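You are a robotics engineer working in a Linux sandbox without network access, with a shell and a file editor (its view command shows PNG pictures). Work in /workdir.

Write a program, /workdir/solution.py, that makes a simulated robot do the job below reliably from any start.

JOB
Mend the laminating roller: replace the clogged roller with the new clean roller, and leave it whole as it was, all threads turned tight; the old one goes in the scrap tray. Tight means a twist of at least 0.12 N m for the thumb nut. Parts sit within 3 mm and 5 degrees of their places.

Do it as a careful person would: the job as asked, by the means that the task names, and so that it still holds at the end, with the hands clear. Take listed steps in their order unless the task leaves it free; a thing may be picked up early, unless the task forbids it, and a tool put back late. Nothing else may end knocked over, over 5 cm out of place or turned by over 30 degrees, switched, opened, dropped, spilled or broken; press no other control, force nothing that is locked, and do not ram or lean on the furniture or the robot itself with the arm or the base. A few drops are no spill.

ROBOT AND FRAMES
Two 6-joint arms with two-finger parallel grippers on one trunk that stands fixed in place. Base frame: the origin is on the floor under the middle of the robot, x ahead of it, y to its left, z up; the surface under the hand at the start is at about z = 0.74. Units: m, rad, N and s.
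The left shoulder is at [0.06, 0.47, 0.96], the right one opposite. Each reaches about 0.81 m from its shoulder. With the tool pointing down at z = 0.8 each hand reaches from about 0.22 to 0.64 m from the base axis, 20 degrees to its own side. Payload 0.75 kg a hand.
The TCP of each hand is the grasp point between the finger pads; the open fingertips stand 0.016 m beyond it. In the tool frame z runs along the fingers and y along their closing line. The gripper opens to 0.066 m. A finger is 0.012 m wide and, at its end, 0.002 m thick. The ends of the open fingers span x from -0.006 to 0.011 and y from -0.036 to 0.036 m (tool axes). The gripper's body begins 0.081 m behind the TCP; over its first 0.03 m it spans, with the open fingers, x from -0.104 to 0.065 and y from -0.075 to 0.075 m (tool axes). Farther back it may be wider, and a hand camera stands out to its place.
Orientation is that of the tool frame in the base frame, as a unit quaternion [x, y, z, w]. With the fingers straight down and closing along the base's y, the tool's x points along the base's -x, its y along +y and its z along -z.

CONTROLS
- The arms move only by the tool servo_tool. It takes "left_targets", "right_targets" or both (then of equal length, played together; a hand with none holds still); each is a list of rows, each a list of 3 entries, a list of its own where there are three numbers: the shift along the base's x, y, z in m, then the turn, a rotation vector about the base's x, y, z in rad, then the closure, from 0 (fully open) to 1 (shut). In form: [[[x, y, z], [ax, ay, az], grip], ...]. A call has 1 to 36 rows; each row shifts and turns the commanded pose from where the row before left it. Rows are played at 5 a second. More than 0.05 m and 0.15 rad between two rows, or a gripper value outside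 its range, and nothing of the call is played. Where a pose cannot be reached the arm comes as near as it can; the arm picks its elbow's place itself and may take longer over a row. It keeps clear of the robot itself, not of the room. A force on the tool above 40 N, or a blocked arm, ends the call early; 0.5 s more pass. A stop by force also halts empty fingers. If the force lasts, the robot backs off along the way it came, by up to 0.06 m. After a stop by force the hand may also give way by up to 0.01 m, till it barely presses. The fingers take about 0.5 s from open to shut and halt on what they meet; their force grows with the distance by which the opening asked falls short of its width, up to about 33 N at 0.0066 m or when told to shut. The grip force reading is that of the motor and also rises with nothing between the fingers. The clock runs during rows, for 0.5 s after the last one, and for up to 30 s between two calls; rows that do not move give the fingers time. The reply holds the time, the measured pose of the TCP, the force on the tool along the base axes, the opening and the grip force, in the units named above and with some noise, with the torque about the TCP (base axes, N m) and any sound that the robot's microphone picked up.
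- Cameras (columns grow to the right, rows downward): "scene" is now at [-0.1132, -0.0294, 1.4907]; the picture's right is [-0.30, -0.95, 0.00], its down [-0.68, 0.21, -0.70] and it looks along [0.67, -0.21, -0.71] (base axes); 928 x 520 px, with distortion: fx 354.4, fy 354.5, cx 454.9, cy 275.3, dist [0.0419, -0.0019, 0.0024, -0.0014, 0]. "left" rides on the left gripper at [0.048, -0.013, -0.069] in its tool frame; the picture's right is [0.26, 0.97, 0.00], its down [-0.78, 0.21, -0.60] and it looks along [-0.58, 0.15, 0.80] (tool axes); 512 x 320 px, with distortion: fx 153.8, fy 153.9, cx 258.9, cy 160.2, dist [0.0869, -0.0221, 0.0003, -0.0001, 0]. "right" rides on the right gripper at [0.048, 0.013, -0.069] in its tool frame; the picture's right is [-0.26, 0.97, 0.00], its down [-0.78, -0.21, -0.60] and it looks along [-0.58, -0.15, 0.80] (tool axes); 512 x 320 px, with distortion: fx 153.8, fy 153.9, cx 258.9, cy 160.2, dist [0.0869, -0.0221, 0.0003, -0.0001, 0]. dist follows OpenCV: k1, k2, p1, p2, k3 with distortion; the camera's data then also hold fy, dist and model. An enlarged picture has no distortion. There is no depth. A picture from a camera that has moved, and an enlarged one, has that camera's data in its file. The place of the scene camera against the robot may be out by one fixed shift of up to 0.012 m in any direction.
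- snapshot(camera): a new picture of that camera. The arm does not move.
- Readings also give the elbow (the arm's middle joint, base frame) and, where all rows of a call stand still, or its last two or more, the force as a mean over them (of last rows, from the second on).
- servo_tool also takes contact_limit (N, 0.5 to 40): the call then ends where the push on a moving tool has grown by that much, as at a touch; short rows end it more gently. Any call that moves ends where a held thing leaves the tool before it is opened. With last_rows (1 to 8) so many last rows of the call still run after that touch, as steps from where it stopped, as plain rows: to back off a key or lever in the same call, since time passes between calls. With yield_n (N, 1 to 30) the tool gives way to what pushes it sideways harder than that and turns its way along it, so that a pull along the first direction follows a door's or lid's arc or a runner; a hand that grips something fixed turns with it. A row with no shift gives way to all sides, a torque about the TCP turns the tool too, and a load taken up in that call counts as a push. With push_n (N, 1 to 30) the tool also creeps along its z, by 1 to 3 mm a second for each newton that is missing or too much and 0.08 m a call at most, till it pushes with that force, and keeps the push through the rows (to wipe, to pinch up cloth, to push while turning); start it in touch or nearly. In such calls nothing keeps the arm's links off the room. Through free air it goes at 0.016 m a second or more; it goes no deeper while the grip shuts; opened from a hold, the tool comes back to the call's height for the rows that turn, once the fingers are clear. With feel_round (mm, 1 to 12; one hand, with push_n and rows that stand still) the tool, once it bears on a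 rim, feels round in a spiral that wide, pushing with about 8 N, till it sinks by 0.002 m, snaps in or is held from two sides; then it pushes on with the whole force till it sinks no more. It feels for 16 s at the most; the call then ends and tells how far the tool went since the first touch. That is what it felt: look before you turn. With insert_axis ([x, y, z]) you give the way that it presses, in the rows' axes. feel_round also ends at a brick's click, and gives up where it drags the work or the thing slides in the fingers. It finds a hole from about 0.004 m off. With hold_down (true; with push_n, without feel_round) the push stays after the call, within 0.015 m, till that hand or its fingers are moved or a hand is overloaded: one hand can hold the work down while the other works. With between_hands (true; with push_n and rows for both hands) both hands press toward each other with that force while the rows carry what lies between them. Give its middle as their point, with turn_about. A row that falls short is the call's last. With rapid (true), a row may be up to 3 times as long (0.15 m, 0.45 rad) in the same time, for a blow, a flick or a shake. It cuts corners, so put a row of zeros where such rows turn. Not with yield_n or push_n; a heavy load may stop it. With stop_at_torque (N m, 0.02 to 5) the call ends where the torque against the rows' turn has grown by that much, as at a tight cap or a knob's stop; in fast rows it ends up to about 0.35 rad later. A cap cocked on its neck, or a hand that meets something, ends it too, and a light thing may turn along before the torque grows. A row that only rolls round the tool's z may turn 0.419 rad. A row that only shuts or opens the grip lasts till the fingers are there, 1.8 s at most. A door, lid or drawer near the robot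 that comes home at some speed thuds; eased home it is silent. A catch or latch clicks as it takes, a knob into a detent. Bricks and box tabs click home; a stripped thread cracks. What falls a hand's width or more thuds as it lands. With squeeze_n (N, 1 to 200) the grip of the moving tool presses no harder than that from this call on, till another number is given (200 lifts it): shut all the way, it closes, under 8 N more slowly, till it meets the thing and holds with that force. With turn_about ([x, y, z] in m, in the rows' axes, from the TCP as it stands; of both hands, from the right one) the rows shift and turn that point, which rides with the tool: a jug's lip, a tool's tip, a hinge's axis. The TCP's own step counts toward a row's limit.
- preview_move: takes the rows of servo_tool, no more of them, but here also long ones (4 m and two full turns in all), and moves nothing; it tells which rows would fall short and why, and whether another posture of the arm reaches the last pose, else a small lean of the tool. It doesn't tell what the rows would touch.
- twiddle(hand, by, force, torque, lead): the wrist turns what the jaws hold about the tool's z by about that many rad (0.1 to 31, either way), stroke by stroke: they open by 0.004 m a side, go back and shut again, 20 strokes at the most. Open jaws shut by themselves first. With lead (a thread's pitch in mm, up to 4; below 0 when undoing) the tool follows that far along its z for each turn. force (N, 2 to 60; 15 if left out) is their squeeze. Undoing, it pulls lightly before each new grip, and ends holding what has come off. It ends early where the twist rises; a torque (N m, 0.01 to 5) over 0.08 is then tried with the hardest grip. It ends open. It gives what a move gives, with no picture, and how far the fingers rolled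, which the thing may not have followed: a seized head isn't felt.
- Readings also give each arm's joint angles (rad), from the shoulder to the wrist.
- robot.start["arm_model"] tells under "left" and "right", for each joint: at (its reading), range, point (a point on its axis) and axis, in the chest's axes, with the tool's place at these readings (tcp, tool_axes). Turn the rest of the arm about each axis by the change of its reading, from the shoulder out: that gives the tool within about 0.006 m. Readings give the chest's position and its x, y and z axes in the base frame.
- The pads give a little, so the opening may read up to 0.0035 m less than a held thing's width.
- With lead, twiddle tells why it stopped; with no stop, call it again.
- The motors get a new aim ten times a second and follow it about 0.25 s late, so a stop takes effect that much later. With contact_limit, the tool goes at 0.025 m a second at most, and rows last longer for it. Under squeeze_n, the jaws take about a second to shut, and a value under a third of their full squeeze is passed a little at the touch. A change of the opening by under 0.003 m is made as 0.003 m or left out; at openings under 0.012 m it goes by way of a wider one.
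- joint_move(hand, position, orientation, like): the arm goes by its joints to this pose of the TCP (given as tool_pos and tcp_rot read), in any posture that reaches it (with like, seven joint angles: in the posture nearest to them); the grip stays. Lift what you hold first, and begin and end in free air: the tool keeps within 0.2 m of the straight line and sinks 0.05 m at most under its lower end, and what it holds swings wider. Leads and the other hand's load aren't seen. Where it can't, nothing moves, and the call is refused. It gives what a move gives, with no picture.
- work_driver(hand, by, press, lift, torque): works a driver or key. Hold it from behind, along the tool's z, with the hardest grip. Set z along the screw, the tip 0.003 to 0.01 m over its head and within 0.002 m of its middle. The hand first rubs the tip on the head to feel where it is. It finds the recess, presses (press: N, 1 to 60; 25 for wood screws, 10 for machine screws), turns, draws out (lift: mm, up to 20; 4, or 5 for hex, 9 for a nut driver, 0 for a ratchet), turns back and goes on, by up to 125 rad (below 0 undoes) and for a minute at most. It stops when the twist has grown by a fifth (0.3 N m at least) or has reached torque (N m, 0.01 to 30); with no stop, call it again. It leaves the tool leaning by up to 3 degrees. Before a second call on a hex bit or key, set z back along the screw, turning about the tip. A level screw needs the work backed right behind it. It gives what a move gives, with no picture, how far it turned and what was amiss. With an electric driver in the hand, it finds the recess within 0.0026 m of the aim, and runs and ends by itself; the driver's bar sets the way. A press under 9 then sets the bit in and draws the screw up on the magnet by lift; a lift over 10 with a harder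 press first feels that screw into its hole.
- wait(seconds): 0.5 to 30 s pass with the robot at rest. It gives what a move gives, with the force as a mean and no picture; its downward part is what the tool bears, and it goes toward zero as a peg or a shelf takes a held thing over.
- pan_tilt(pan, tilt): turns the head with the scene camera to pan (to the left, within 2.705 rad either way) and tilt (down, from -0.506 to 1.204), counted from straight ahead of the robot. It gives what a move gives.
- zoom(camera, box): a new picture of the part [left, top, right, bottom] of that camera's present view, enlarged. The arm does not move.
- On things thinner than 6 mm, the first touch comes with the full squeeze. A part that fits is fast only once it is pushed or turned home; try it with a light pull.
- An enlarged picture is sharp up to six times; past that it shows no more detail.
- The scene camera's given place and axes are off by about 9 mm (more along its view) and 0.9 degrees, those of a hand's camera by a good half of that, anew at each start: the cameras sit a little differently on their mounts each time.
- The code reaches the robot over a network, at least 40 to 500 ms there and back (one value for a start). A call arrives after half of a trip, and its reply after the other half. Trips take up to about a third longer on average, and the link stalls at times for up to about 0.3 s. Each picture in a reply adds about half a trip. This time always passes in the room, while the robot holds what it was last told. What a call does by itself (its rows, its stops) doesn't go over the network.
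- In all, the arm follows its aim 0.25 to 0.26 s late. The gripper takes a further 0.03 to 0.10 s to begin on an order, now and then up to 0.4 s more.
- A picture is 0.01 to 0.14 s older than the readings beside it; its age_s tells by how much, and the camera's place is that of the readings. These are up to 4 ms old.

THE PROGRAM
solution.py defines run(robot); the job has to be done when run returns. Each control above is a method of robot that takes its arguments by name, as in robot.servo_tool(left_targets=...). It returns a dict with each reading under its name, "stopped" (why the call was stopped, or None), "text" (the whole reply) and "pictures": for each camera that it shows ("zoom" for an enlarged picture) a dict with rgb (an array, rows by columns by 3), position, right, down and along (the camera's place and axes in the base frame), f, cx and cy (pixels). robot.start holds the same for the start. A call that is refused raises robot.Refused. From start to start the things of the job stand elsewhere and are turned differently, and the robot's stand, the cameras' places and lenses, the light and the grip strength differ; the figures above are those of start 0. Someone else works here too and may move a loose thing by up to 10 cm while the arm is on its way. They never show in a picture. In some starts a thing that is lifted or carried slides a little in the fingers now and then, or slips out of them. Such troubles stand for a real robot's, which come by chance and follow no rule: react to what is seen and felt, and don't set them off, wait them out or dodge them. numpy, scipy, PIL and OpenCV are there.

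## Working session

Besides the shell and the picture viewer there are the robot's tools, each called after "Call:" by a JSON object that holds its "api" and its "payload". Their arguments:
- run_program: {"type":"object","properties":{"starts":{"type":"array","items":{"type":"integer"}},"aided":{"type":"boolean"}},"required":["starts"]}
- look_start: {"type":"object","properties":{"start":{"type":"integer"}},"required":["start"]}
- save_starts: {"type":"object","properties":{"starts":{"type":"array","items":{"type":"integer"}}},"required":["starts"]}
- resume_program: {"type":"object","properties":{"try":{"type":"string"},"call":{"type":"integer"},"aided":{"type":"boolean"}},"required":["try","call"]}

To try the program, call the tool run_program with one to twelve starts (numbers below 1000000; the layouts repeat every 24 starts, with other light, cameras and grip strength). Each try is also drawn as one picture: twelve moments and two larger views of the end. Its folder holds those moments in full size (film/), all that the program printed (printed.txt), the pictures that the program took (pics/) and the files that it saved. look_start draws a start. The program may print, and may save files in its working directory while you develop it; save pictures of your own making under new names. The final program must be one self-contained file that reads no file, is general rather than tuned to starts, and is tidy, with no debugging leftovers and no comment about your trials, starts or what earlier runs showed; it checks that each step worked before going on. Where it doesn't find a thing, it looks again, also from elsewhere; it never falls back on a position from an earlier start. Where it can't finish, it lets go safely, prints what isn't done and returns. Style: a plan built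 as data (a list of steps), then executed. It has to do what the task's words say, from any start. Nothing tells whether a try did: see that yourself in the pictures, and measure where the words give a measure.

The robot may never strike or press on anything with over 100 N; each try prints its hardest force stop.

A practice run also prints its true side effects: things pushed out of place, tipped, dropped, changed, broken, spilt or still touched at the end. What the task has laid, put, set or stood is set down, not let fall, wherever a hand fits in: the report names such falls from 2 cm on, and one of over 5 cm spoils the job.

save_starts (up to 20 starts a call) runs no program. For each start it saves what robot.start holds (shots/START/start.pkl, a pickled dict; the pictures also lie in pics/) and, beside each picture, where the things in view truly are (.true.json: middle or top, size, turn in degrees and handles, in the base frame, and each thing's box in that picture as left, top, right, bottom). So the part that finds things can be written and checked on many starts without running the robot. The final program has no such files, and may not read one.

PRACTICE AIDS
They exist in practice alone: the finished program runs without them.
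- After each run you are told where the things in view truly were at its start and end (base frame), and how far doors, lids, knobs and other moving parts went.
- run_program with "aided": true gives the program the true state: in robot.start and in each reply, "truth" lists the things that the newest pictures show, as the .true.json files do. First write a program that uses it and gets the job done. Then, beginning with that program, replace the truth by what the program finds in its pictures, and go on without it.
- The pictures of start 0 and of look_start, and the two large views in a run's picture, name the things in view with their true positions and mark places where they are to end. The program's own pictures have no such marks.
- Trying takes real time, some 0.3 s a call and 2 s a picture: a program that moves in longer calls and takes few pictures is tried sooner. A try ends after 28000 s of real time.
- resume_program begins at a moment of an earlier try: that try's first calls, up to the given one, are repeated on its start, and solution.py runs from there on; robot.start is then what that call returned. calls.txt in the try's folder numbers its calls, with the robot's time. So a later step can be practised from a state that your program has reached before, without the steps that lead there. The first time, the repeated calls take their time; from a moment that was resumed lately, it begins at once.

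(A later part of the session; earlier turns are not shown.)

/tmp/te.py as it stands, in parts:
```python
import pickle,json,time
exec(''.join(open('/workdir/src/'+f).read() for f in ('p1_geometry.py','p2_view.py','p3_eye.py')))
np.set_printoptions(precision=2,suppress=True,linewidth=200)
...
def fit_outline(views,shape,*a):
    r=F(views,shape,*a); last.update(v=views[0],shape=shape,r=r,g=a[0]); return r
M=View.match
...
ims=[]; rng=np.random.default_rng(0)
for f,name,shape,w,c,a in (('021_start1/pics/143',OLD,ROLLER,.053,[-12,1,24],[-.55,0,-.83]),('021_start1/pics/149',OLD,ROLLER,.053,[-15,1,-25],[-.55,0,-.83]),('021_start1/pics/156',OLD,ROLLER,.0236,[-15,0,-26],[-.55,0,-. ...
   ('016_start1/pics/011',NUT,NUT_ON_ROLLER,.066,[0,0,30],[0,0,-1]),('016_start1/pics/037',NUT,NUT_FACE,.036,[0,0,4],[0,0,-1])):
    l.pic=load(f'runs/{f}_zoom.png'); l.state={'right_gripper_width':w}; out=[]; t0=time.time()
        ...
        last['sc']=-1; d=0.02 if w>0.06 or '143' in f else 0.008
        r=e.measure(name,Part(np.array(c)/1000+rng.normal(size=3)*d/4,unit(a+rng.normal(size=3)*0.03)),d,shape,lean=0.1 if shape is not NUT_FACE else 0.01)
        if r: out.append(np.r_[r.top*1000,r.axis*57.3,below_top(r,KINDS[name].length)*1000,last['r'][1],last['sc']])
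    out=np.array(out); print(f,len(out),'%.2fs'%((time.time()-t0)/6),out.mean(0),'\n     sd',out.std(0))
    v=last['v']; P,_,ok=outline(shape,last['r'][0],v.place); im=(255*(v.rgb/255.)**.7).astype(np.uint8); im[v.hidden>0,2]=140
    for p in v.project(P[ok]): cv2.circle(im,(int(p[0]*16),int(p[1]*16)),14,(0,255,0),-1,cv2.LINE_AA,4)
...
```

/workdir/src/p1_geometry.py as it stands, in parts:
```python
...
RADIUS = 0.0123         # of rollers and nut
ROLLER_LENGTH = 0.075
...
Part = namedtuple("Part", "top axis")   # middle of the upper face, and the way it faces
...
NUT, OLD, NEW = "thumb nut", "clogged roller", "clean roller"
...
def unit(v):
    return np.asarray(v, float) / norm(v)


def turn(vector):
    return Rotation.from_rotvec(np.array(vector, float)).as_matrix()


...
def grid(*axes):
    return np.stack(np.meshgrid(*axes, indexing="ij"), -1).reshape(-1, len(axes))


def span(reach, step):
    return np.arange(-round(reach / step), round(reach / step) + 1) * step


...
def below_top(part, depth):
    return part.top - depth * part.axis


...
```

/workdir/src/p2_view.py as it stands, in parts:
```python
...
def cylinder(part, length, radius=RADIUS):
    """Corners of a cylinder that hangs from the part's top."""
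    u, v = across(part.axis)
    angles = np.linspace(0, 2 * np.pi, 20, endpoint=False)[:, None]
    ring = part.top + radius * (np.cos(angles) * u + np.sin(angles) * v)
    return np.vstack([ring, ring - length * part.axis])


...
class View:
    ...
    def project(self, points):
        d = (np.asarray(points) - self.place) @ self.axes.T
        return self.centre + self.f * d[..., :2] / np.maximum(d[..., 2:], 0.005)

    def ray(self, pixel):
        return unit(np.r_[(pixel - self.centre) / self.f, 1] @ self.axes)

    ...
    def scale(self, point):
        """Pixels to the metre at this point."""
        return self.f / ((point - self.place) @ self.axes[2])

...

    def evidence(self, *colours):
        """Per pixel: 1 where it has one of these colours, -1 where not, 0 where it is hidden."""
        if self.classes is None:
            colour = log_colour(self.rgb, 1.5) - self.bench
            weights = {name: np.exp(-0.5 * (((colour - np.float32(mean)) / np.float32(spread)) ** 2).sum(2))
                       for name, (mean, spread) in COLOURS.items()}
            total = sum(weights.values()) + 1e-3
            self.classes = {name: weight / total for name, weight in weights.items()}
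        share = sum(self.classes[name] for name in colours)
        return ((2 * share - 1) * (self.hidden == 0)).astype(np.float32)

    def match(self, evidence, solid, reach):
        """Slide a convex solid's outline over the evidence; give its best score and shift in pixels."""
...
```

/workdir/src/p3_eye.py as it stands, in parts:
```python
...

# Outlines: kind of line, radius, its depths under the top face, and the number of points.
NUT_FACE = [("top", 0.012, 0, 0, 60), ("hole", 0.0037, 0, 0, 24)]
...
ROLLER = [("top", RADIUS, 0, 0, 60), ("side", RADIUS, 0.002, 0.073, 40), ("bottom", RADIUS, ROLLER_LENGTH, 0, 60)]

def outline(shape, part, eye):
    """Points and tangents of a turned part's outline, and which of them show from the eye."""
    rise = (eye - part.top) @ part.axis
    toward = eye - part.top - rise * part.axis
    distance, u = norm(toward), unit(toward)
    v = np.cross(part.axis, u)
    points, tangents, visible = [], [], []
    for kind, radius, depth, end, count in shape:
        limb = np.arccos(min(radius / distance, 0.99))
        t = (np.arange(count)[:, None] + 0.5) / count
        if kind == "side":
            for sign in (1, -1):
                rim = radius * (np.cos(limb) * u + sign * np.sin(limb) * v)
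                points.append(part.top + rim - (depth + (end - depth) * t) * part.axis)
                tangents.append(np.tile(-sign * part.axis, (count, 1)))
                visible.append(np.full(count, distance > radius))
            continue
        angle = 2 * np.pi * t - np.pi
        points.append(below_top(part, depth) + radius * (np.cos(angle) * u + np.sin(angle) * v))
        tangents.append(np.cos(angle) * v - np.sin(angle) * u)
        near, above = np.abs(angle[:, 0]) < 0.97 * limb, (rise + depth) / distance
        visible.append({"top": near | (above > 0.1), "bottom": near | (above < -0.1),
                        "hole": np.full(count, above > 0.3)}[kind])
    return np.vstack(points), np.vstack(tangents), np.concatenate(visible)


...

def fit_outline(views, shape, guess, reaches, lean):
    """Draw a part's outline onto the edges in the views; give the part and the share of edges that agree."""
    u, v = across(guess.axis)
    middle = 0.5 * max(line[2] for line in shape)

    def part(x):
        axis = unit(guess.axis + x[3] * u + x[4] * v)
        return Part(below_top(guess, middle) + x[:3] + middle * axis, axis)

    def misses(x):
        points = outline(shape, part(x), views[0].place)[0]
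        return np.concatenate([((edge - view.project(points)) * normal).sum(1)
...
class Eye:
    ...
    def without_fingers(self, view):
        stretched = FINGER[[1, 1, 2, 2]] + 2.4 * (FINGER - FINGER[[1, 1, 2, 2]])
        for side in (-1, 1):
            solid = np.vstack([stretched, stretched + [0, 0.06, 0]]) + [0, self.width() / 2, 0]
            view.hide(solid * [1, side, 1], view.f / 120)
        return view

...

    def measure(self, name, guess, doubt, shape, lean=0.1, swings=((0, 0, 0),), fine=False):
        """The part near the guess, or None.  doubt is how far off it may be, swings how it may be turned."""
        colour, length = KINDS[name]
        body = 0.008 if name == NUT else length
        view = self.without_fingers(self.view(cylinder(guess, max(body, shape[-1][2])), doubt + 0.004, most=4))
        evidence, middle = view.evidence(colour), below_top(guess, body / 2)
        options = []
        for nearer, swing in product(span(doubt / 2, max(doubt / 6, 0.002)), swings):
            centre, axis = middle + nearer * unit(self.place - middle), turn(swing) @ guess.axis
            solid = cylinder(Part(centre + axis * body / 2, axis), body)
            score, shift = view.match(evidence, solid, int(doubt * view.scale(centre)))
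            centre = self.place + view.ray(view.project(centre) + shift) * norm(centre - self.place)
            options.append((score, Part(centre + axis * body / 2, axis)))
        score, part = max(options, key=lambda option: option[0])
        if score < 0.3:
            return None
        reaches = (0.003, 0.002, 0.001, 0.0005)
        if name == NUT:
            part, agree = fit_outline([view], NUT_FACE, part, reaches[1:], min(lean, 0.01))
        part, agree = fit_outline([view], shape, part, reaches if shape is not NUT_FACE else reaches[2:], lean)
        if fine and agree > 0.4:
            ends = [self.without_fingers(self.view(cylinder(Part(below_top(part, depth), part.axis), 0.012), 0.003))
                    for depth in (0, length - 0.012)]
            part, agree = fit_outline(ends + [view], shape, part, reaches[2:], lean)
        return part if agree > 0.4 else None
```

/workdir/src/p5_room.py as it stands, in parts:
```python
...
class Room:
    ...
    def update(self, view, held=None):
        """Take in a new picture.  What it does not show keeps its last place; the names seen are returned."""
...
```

View /tmp/p.png

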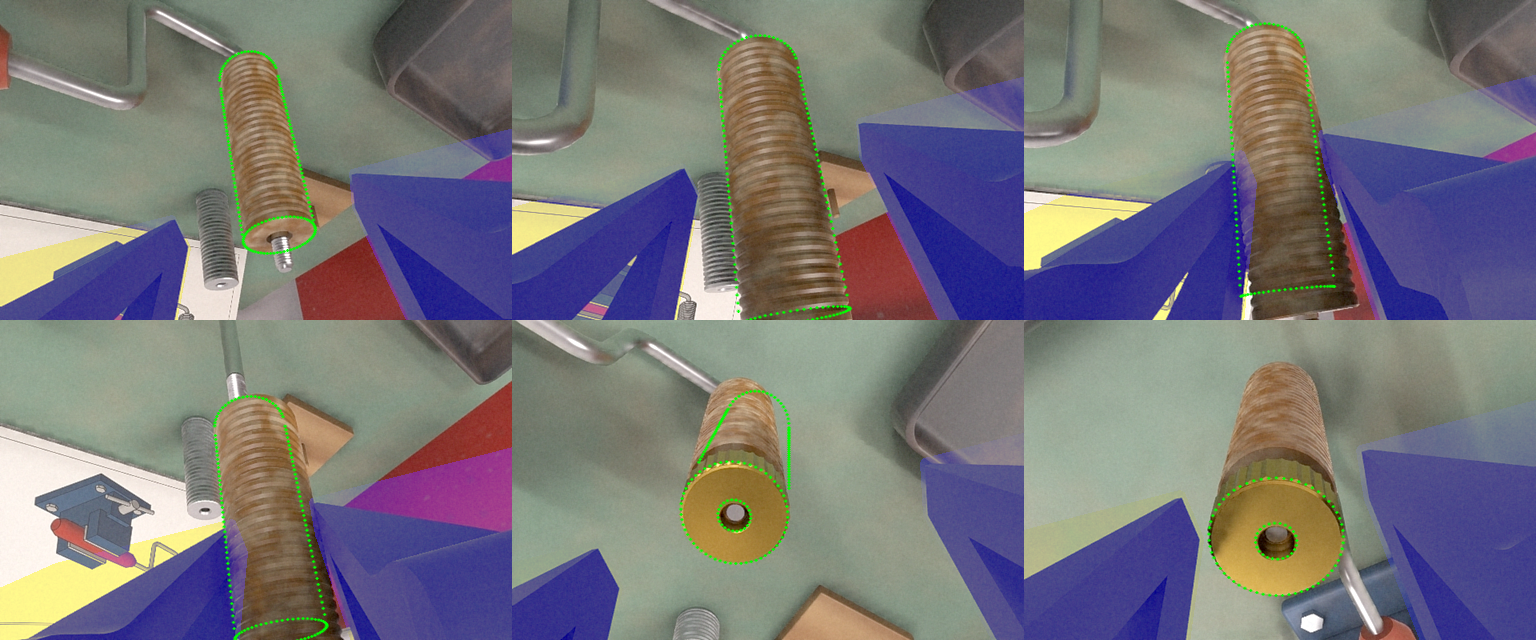

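```bash
cd /workdir/src; python - <<'E'
s=open('p2_view.py').read()
s=s.replace('''    def evidence(self, *colours):
        """Per pixel: 1 where it has one of these colours, -1 where not, 0 where it is hidden."""''','''    def evidence(self, *colours, unsure=()):
        """Per pixel: 1 where it has one of these colours, -1 where another, 0 where hidden or unsure."""''')
s=s.replace('''            total = sum(weights.values()) + 1e-3
''','''            weights["other"] = np.full(self.hidden.shape, 1e-3, np.float32)
            total = sum(weights.values())
''')
s=s.replace('''        share = sum(self.classes[name] for name in colours)
        return ((2 * share - 1) * (self.hidden == 0)).astype(np.float32)''','''        share = sum(self.classes[name] for name in 2 * colours + unsure)
        return ((share - 1) * (self.hidden == 0)).astype(np.float32)''')
open('p2_view.py','w').write(s)
s=open('p3_eye.py').read()
i=s.index('# Outlines: kind'); j=s.index('def outline')
s=s[:i]+'''# A part's looks: its colours, the length that has them, and the lines of its outline.
# A line is its kind, its radius, its depths under the top face and its number of points.
Looks = namedtuple("Looks", "colours length lines")
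NUT_LINES = [("top", 0.012, 0, 0, 60), ("hole", 0.0037, 0, 0, 24)]
ROLLER_LINES = [("top", RADIUS, 0, 0, 60), ("side", RADIUS, 0.002, 0.073, 40), ("bottom", RADIUS, 0.075, 0, 60)]
LOOKS = {NUT: Looks(("brass",), 0.008, NUT_LINES),
         OLD: Looks(("resin",), ROLLER_LENGTH, ROLLER_LINES),
         NEW: Looks(("steel",), ROLLER_LENGTH, ROLLER_LINES)}
NUT_ON_ROLLER = Looks(("brass", "resin"), 0.09,
                      NUT_LINES + [("side", RADIUS, 0.017, 0.088, 30), ("bottom", RADIUS, 0.09, 0, 50)])


'''+s[j:]
i=s.index('    def measure(')
s=s[:i]+'''    def measure(self, looks, guess, doubt, lean=0.1, swings=((0, 0, 0),), fine=False):
        """The part near the guess, or None.  It may be off by doubt, lean by lean and be turned by the swings."""
        colours, length, lines = looks
        view = self.without_fingers(self.view(cylinder(guess, length), doubt + 0.004, most=4))
        evidence, middle = view.evidence(*colours, unsure=("tray", "other")), below_top(guess, length / 2)
        starts = []
        for nearer, swing in product(span(doubt / 2, max(doubt / 6, 0.002)), swings):
            centre, axis = middle + nearer * unit(self.place - middle), turn(swing) @ guess.axis
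            solid = cylinder(Part(centre + axis * length / 2, axis), length)
            score, shift = view.match(evidence, solid, int(doubt * view.scale(centre)))
            centre = self.place + view.ray(view.project(centre) + shift) * norm(centre - self.place)
            starts.append((score, Part(centre + axis * length / 2, axis)))
        starts.sort(key=lambda start: -start[0])
        fits = []
        for start in [guess] + [part for _, part in starts[:9:3]]:
            for reaches in (REACHES, REACHES[2:]):
                part, agree = fit_outline([view], lines, start, reaches, lean)
                colour = view.match(evidence, cylinder(part, length), 1)[0]
                if colour > 0.25 and agree > 0.45 and norm(part.top - guess.top) < 2 * doubt + 0.02:
                    fits.append((agree + 0.5 * colour, part))
        if not fits:
            return None
        part = max(fits, key=lambda fit: fit[0])[1]
        if fine:
            ends = [self.view(cylinder(Part(below_top(part, depth), part.axis), 0.012), 0.003)
                    for depth in (0, length - 0.012)]
            part = fit_outline([self.without_fingers(end) for end in ends] + [view], lines, part, REACHES[2:], lean)[0]
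        return part


'''
s=s.replace('''# A part's looks''','''REACHES = (0.0035, 0.002, 0.001, 0.0005)    # how far from an outline its edges are sought, round by round

# A part's looks''')
s=s.replace('def outline(shape,','def outline(lines,').replace('in shape:','in lines:').replace('fit_outline(views, shape,','fit_outline(views, lines,').replace('for line in shape','for line in lines').replace('outline(shape,','outline(lines,')
open('p3_eye.py','w').write(s)
s=open('/tmp/te.py').read()
s=s.replace("r=e.measure(name,Part","r=e.measure(shape,Part").replace(",d,shape,lean=0.1 if shape is not NUT_FACE else 0.01)",",d,lean=0.1 if shape is not LOOKS[NUT] else 0.01,swings=grid([-.06,0,.06],[-.06,0,.06],[0]) if shape is NUT_ON_ROLLER else [(0,0,0)])")
s=s.replace(",ROLLER,",",LOOKS[OLD],").replace("NUT,NUT_FACE","NUT,LOOKS[NUT]").replace("outline(shape,last['r'][0],v.place)","outline(shape.lines,r,v.place)")
s=s.replace("last.update(v=views[0],shape=shape,r=r,g=a[0]); return r","last.update(v=views[0]); last[id(r[0])]=r; return r").replace("last['r'][1]","last[id(r)][1]")
open('/tmp/te.py','w').write(s)
E
cd /workdir; python /tmp/te.py
```

```text
calib 0.9423076923076923 [ 43.16  13.19 -72.47] [ 43.16  13.19 -72.47]
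021_start1/pics/143 6 0.36s [ -9.63   1.5   22.43 -31.5    1.34 -47.85  31.6   -0.25  85.06   0.98   0.67] 
     sd [0.01 0.   0.01 0.01 0.   0.   0.   0.   0.01 0.   0.  ]
021_start1/pics/149 6 0.29s [-15.59   1.02 -28.5  -31.17  -0.19 -48.05  25.2    1.27  34.4    0.88   0.53] 
     sd [1.42 0.04 1.18 1.36 0.12 0.88 0.82 0.12 2.14 0.07 0.  ]
021_start1/pics/156 6 0.31s [-16.76  -0.08 -26.05 -34.39   0.01 -45.83  28.26  -0.09  33.94   0.99   0.44] 
     sd [0.65 0.01 0.72 0.57 0.04 0.42 0.09 0.05 0.18 0.01 0.  ]
021_start1/pics/165 6 0.32s [-16.19  -0.37 -25.2  -33.16   0.34 -46.7   27.22  -0.82  35.93   0.91   0.37] 
     sd [0.96 0.92 4.77 1.17 0.29 0.79 0.57 1.3  5.8  0.09 0.02]
016_start1/pics/011 6 0.64s [  3.44  -5.86  25.9   -1.34   2.1  -57.25   3.77  -6.37  39.89   0.88   0.95] 
     sd [0.03 0.01 0.04 0.02 0.   0.   0.03 0.01 0.04 0.   0.  ]
016_start1/pics/037 6 0.27s [  0.57  -0.48   1.92  -0.21  -1.62 -57.24   0.62  -0.08  15.91   0.79   0.86] 
     sd [0.65 0.18 0.68 1.62 1.01 0.04 0.47 0.22 0.69 0.03 0.  ]
```

View /tmp/p.png

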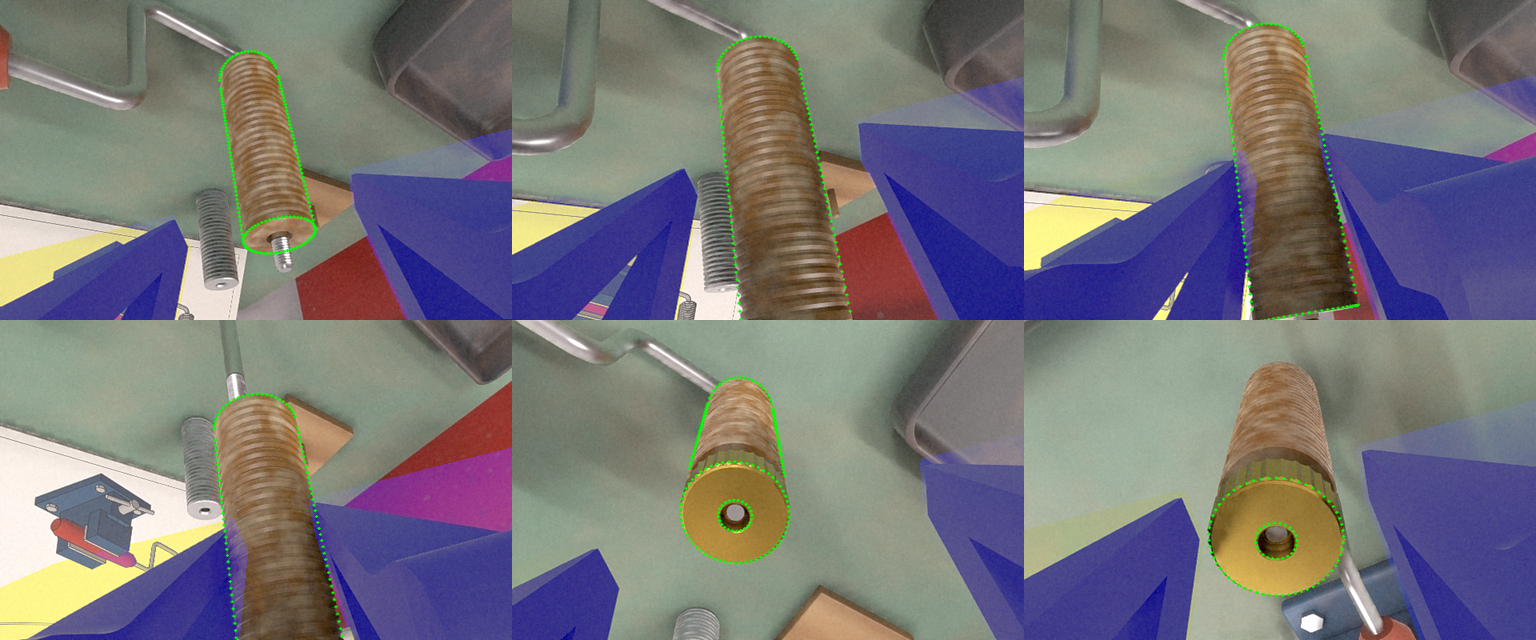

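```bash
cd /workdir; ls runs/018_start1; grep -n "def run" -A40 runs/018_start1/solution.py 2>/dev/null | head -60; cat dev/e8.py dev/e9.py; cut -c1-170 runs/018_start1/printed.txt | tail -30
```

```text
calls.txt
film
film.png
fit01.png
fit02.png
fit03.png
fit04.png
fit05.png
fit06.png
fit07.png
pics
printed.txt
solution.py
state.pkl
302:def run(robot):
303-    b=Bot(robot); np.set_printoptions(precision=2)
304-    h,m,N,a,R,aim,sag,N0,yaw=pickle.load(open('/workdir/runs/016_start1/state.pkl','rb'))
305-    A=Arm(b,h); A.aim=aim; A.sag=sag; A.grip=1.
306-    b.call('wait',seconds=0.5)
307-    P=np.array([0.427,-0.0346,0.8724]); R=A.pose()[1]; A.sag=A.q()-ik(h,*A.aim)
308-    u,v=across(a)
309-    for d in ((0,0),(0.0015,0),(0.003,0),(0.004,0),(0,0.002),(0,-0.003),(-0.003,0),(0,0.0045),(0,0)):
310-        p=P+[d[0],d[1],0]
311-        A.move(p+a*0.008,R); A.settle(p+a*0.008,R,tol=0.0006); p0=A.pose()[0]
312-        A.path([-a*z for z in (0.002,0.004,0.006,0.008,0.010)],[0.05,-0.05,0.05,-0.05,0])
313-        print(np.array(d)*1000,'from',(p0-P)*1000,'to',(A.pose()[0]-P)*1000,b.last[h+'_ft_force'])
314-        for r in (0.002,0.0035,0.005):
315-            if A.pose()[0][2]<P[2]+0.002: break
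316-            t=np.arange(1,13)*2*np.pi/10
317-            A.path([r*(np.cos(x)*u+np.sin(x)*v) for x in t]+[0*u],[0.06*(-1)**i for i in range(12)]+[0])
318-            print('   circle',r,(A.pose()[0]-P)*1000,b.last[h+'_ft_force'])
319-        if d==(0,0) and b.last['clock']>180: break
320-        A.move(p+a*0.014,R,step=0.004)
321-    R0=R
322-    A.roll(5.2,rise=-0.0008); b.show(h,'on'); tr(b)
323-    for i in range(10):
324-        A.jaws(0.45); A.roll(-5.2)
325-        if i==0: A.path([a*0.003]*2)
326-        N,a2=see(b,h,m,NUTTOP,NUTTOP,N-a*0.0008,a,radius=40,tilts=(0,))
327-        A.settle(N+a*0.004-R[:,0]*0.001,R)
328-        A.jaws(1,squeeze_n=12); b.show(h,'shut')
329-        r=A.roll(5.2,rise=-0.0008,step=0.3,stop_at_torque=0.1); b.show(h,'on'); tr(b)
330-        if r['stopped']: print(r['text']); break
331-    pickle.dump((h,m,N,a,R,A.aim,A.sag,N0,yaw),open('state.pkl','wb'))
def run(robot):
    b=Bot(robot); h='right'; log={}
    b.to('left',[0.3,0.3,1.1]); A=Arm(b,h); A.sync(b.pose(h)[0],DOWN)
    A.move(np.array([0.06,-0.47,0.92])+0.55*np.array([np.cos(.7),np.sin(.7),0]),tool(0.7))
    q0=ik(h,*A.aim); w=np.array([0,0,0,0,0,0.06])
    for j,st in ((1,0.003),(2,0.003),(4,0.0015)):
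        L=[]
        for k in list(range(0,12))+list(range(12,-12,-1))+list(range(-12,6)):
            q=q0.copy(); q[j]+=k*st; A.jplay([q+w,q-w,q]); L.append((k*st,A.q()-q0,joints(h,b.last)-q0,A.pose()[0]))
        log[j]=L
    pickle.dump(log,open('log.pkl','wb'))
def run(robot):
    b=Bot(robot); h='right'; rng=np.random.default_rng(0); np.set_printoptions(precision=1)
    b.to('left',[0.3,0.3,1.1]); A=Arm(b,h); A.sync(b.pose(h)[0],DOWN)
    P=np.array([0.06,-0.47,0.92])+0.56*np.array([np.cos(.7),np.sin(.7),0]); R=tool(0.7)
    A.move(P,R)
    for wig in (0.05,0):
        for i in range(7):
            p=P+rng.uniform(-1,1,3)*0.005
            A.move(p+[0,0,0.02],R); A.move(p,R); n=A.settle(p,R,wig=wig); print(wig,n,A.log)
            D=[]
            for a in (2.6,-5.2,5.2,-2.6):
                A.roll(a); D.append((A.pose()[0]-p)*1000)
            print('    rolls',*D)
shut right t 383.9 [ 0.43 -0.04  0.87] z [-0.01 -0.06 -1.  ] F [-1.1, -2.1, 0.1] M [0.0, -0.06, 0.06] w 0.0229 12.1 stop None
on right t 388.3 [ 0.43 -0.04  0.87] z [-0.01 -0.05 -1.  ] F [2.3, 2.5, -0.7] M [0.05, -0.1, 0.1] w 0.0229 12.3 stop None
   truth [('clean r', [0.544, 0.01, 0.777], 169.0, 0), ('thumb n', [0.425, -0.03, 0.853], -147.0, 0), ('clogged', [0.425, -0.03, 0.807], -90.0, 0)]
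see tool [1.23 0.39 6.55] [ -0.61  -0.32 -57.3 ] 0.83 0.83 world [427.32 -34.73 860.55] [-0.11  3.11 57.22]
shut right t 398.3 [ 0.43 -0.04  0.86] z [-0.01 -0.05 -1.  ] F [3.2, 3.5, -0.5] M [-0.01, -0.01, 0.04] w 0.0229 11.1 stop None
STOPPED stopped in row 6 (right hand): the torque grew by the amount asked; the commanded pose is now the measured one
on right t 400.5 [ 0.43 -0.03  0.87] z [ 0.01 -0.04 -1.  ] F [1.4, 2.4, 1.5] M [-0.07, 0.04, -0.09] w 0.0229 12.6 stop stopped in row 6 (right hand): the torque grew by t
   truth [('clean r', [0.544, 0.01, 0.777], 169.0, 0), ('thumb n', [0.425, -0.03, 0.853], 157.0, 0), ('clogged', [0.425, -0.03, 0.807], -90.0, 0)]
clock: 400.5
left_tool_pos: [0.2793, 0.28, 1.1031]
left_tcp_rot: [0.002, 1.0, 0.008, -0.007]
left_ft_force: [0.3, -0.5, -0.3]
left_moment: [0.03, 0.02, 0.03]
left_gripper_width: 0.066
left_finger_force: 0.0
left_joint angles: [0.716, -0.208, 0.0, 1.655, -0.002, 1.716, 0.71]
left_elbow: [0.0569, 0.472, 1.266]
right_tool_pos: [0.4278, -0.0318, 0.8654]
right_tcp_rot: [0.817, -0.576, 0.015, 0.016]
right_ft_force: [1.4, 2.4, 1.5]
right_moment: [-0.07, 0.04, -0.09]
right_gripper_width: 0.0229
right_finger_force: 12.6
right_joint angles: [0.883, 0.949, 0.0, 0.691, -0.031, 1.531, -1.028]
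right_elbow: [0.2369, -0.255, 1.086]
right joints allow a turn about the tool's z of: [4.014, -1.92]
chest position: [-0.0001, 0.0002, 0.9601]
chest axes: [[1.0, 0.0, 0.0], [0.0, 1.0, 0.0], [0.0, 0.0, 1.0]]
head pan, tilt: [0.0, 0.852]
stopped in row 6 (right hand): the torque grew by the amount asked; the commanded pose is now the measured one
```

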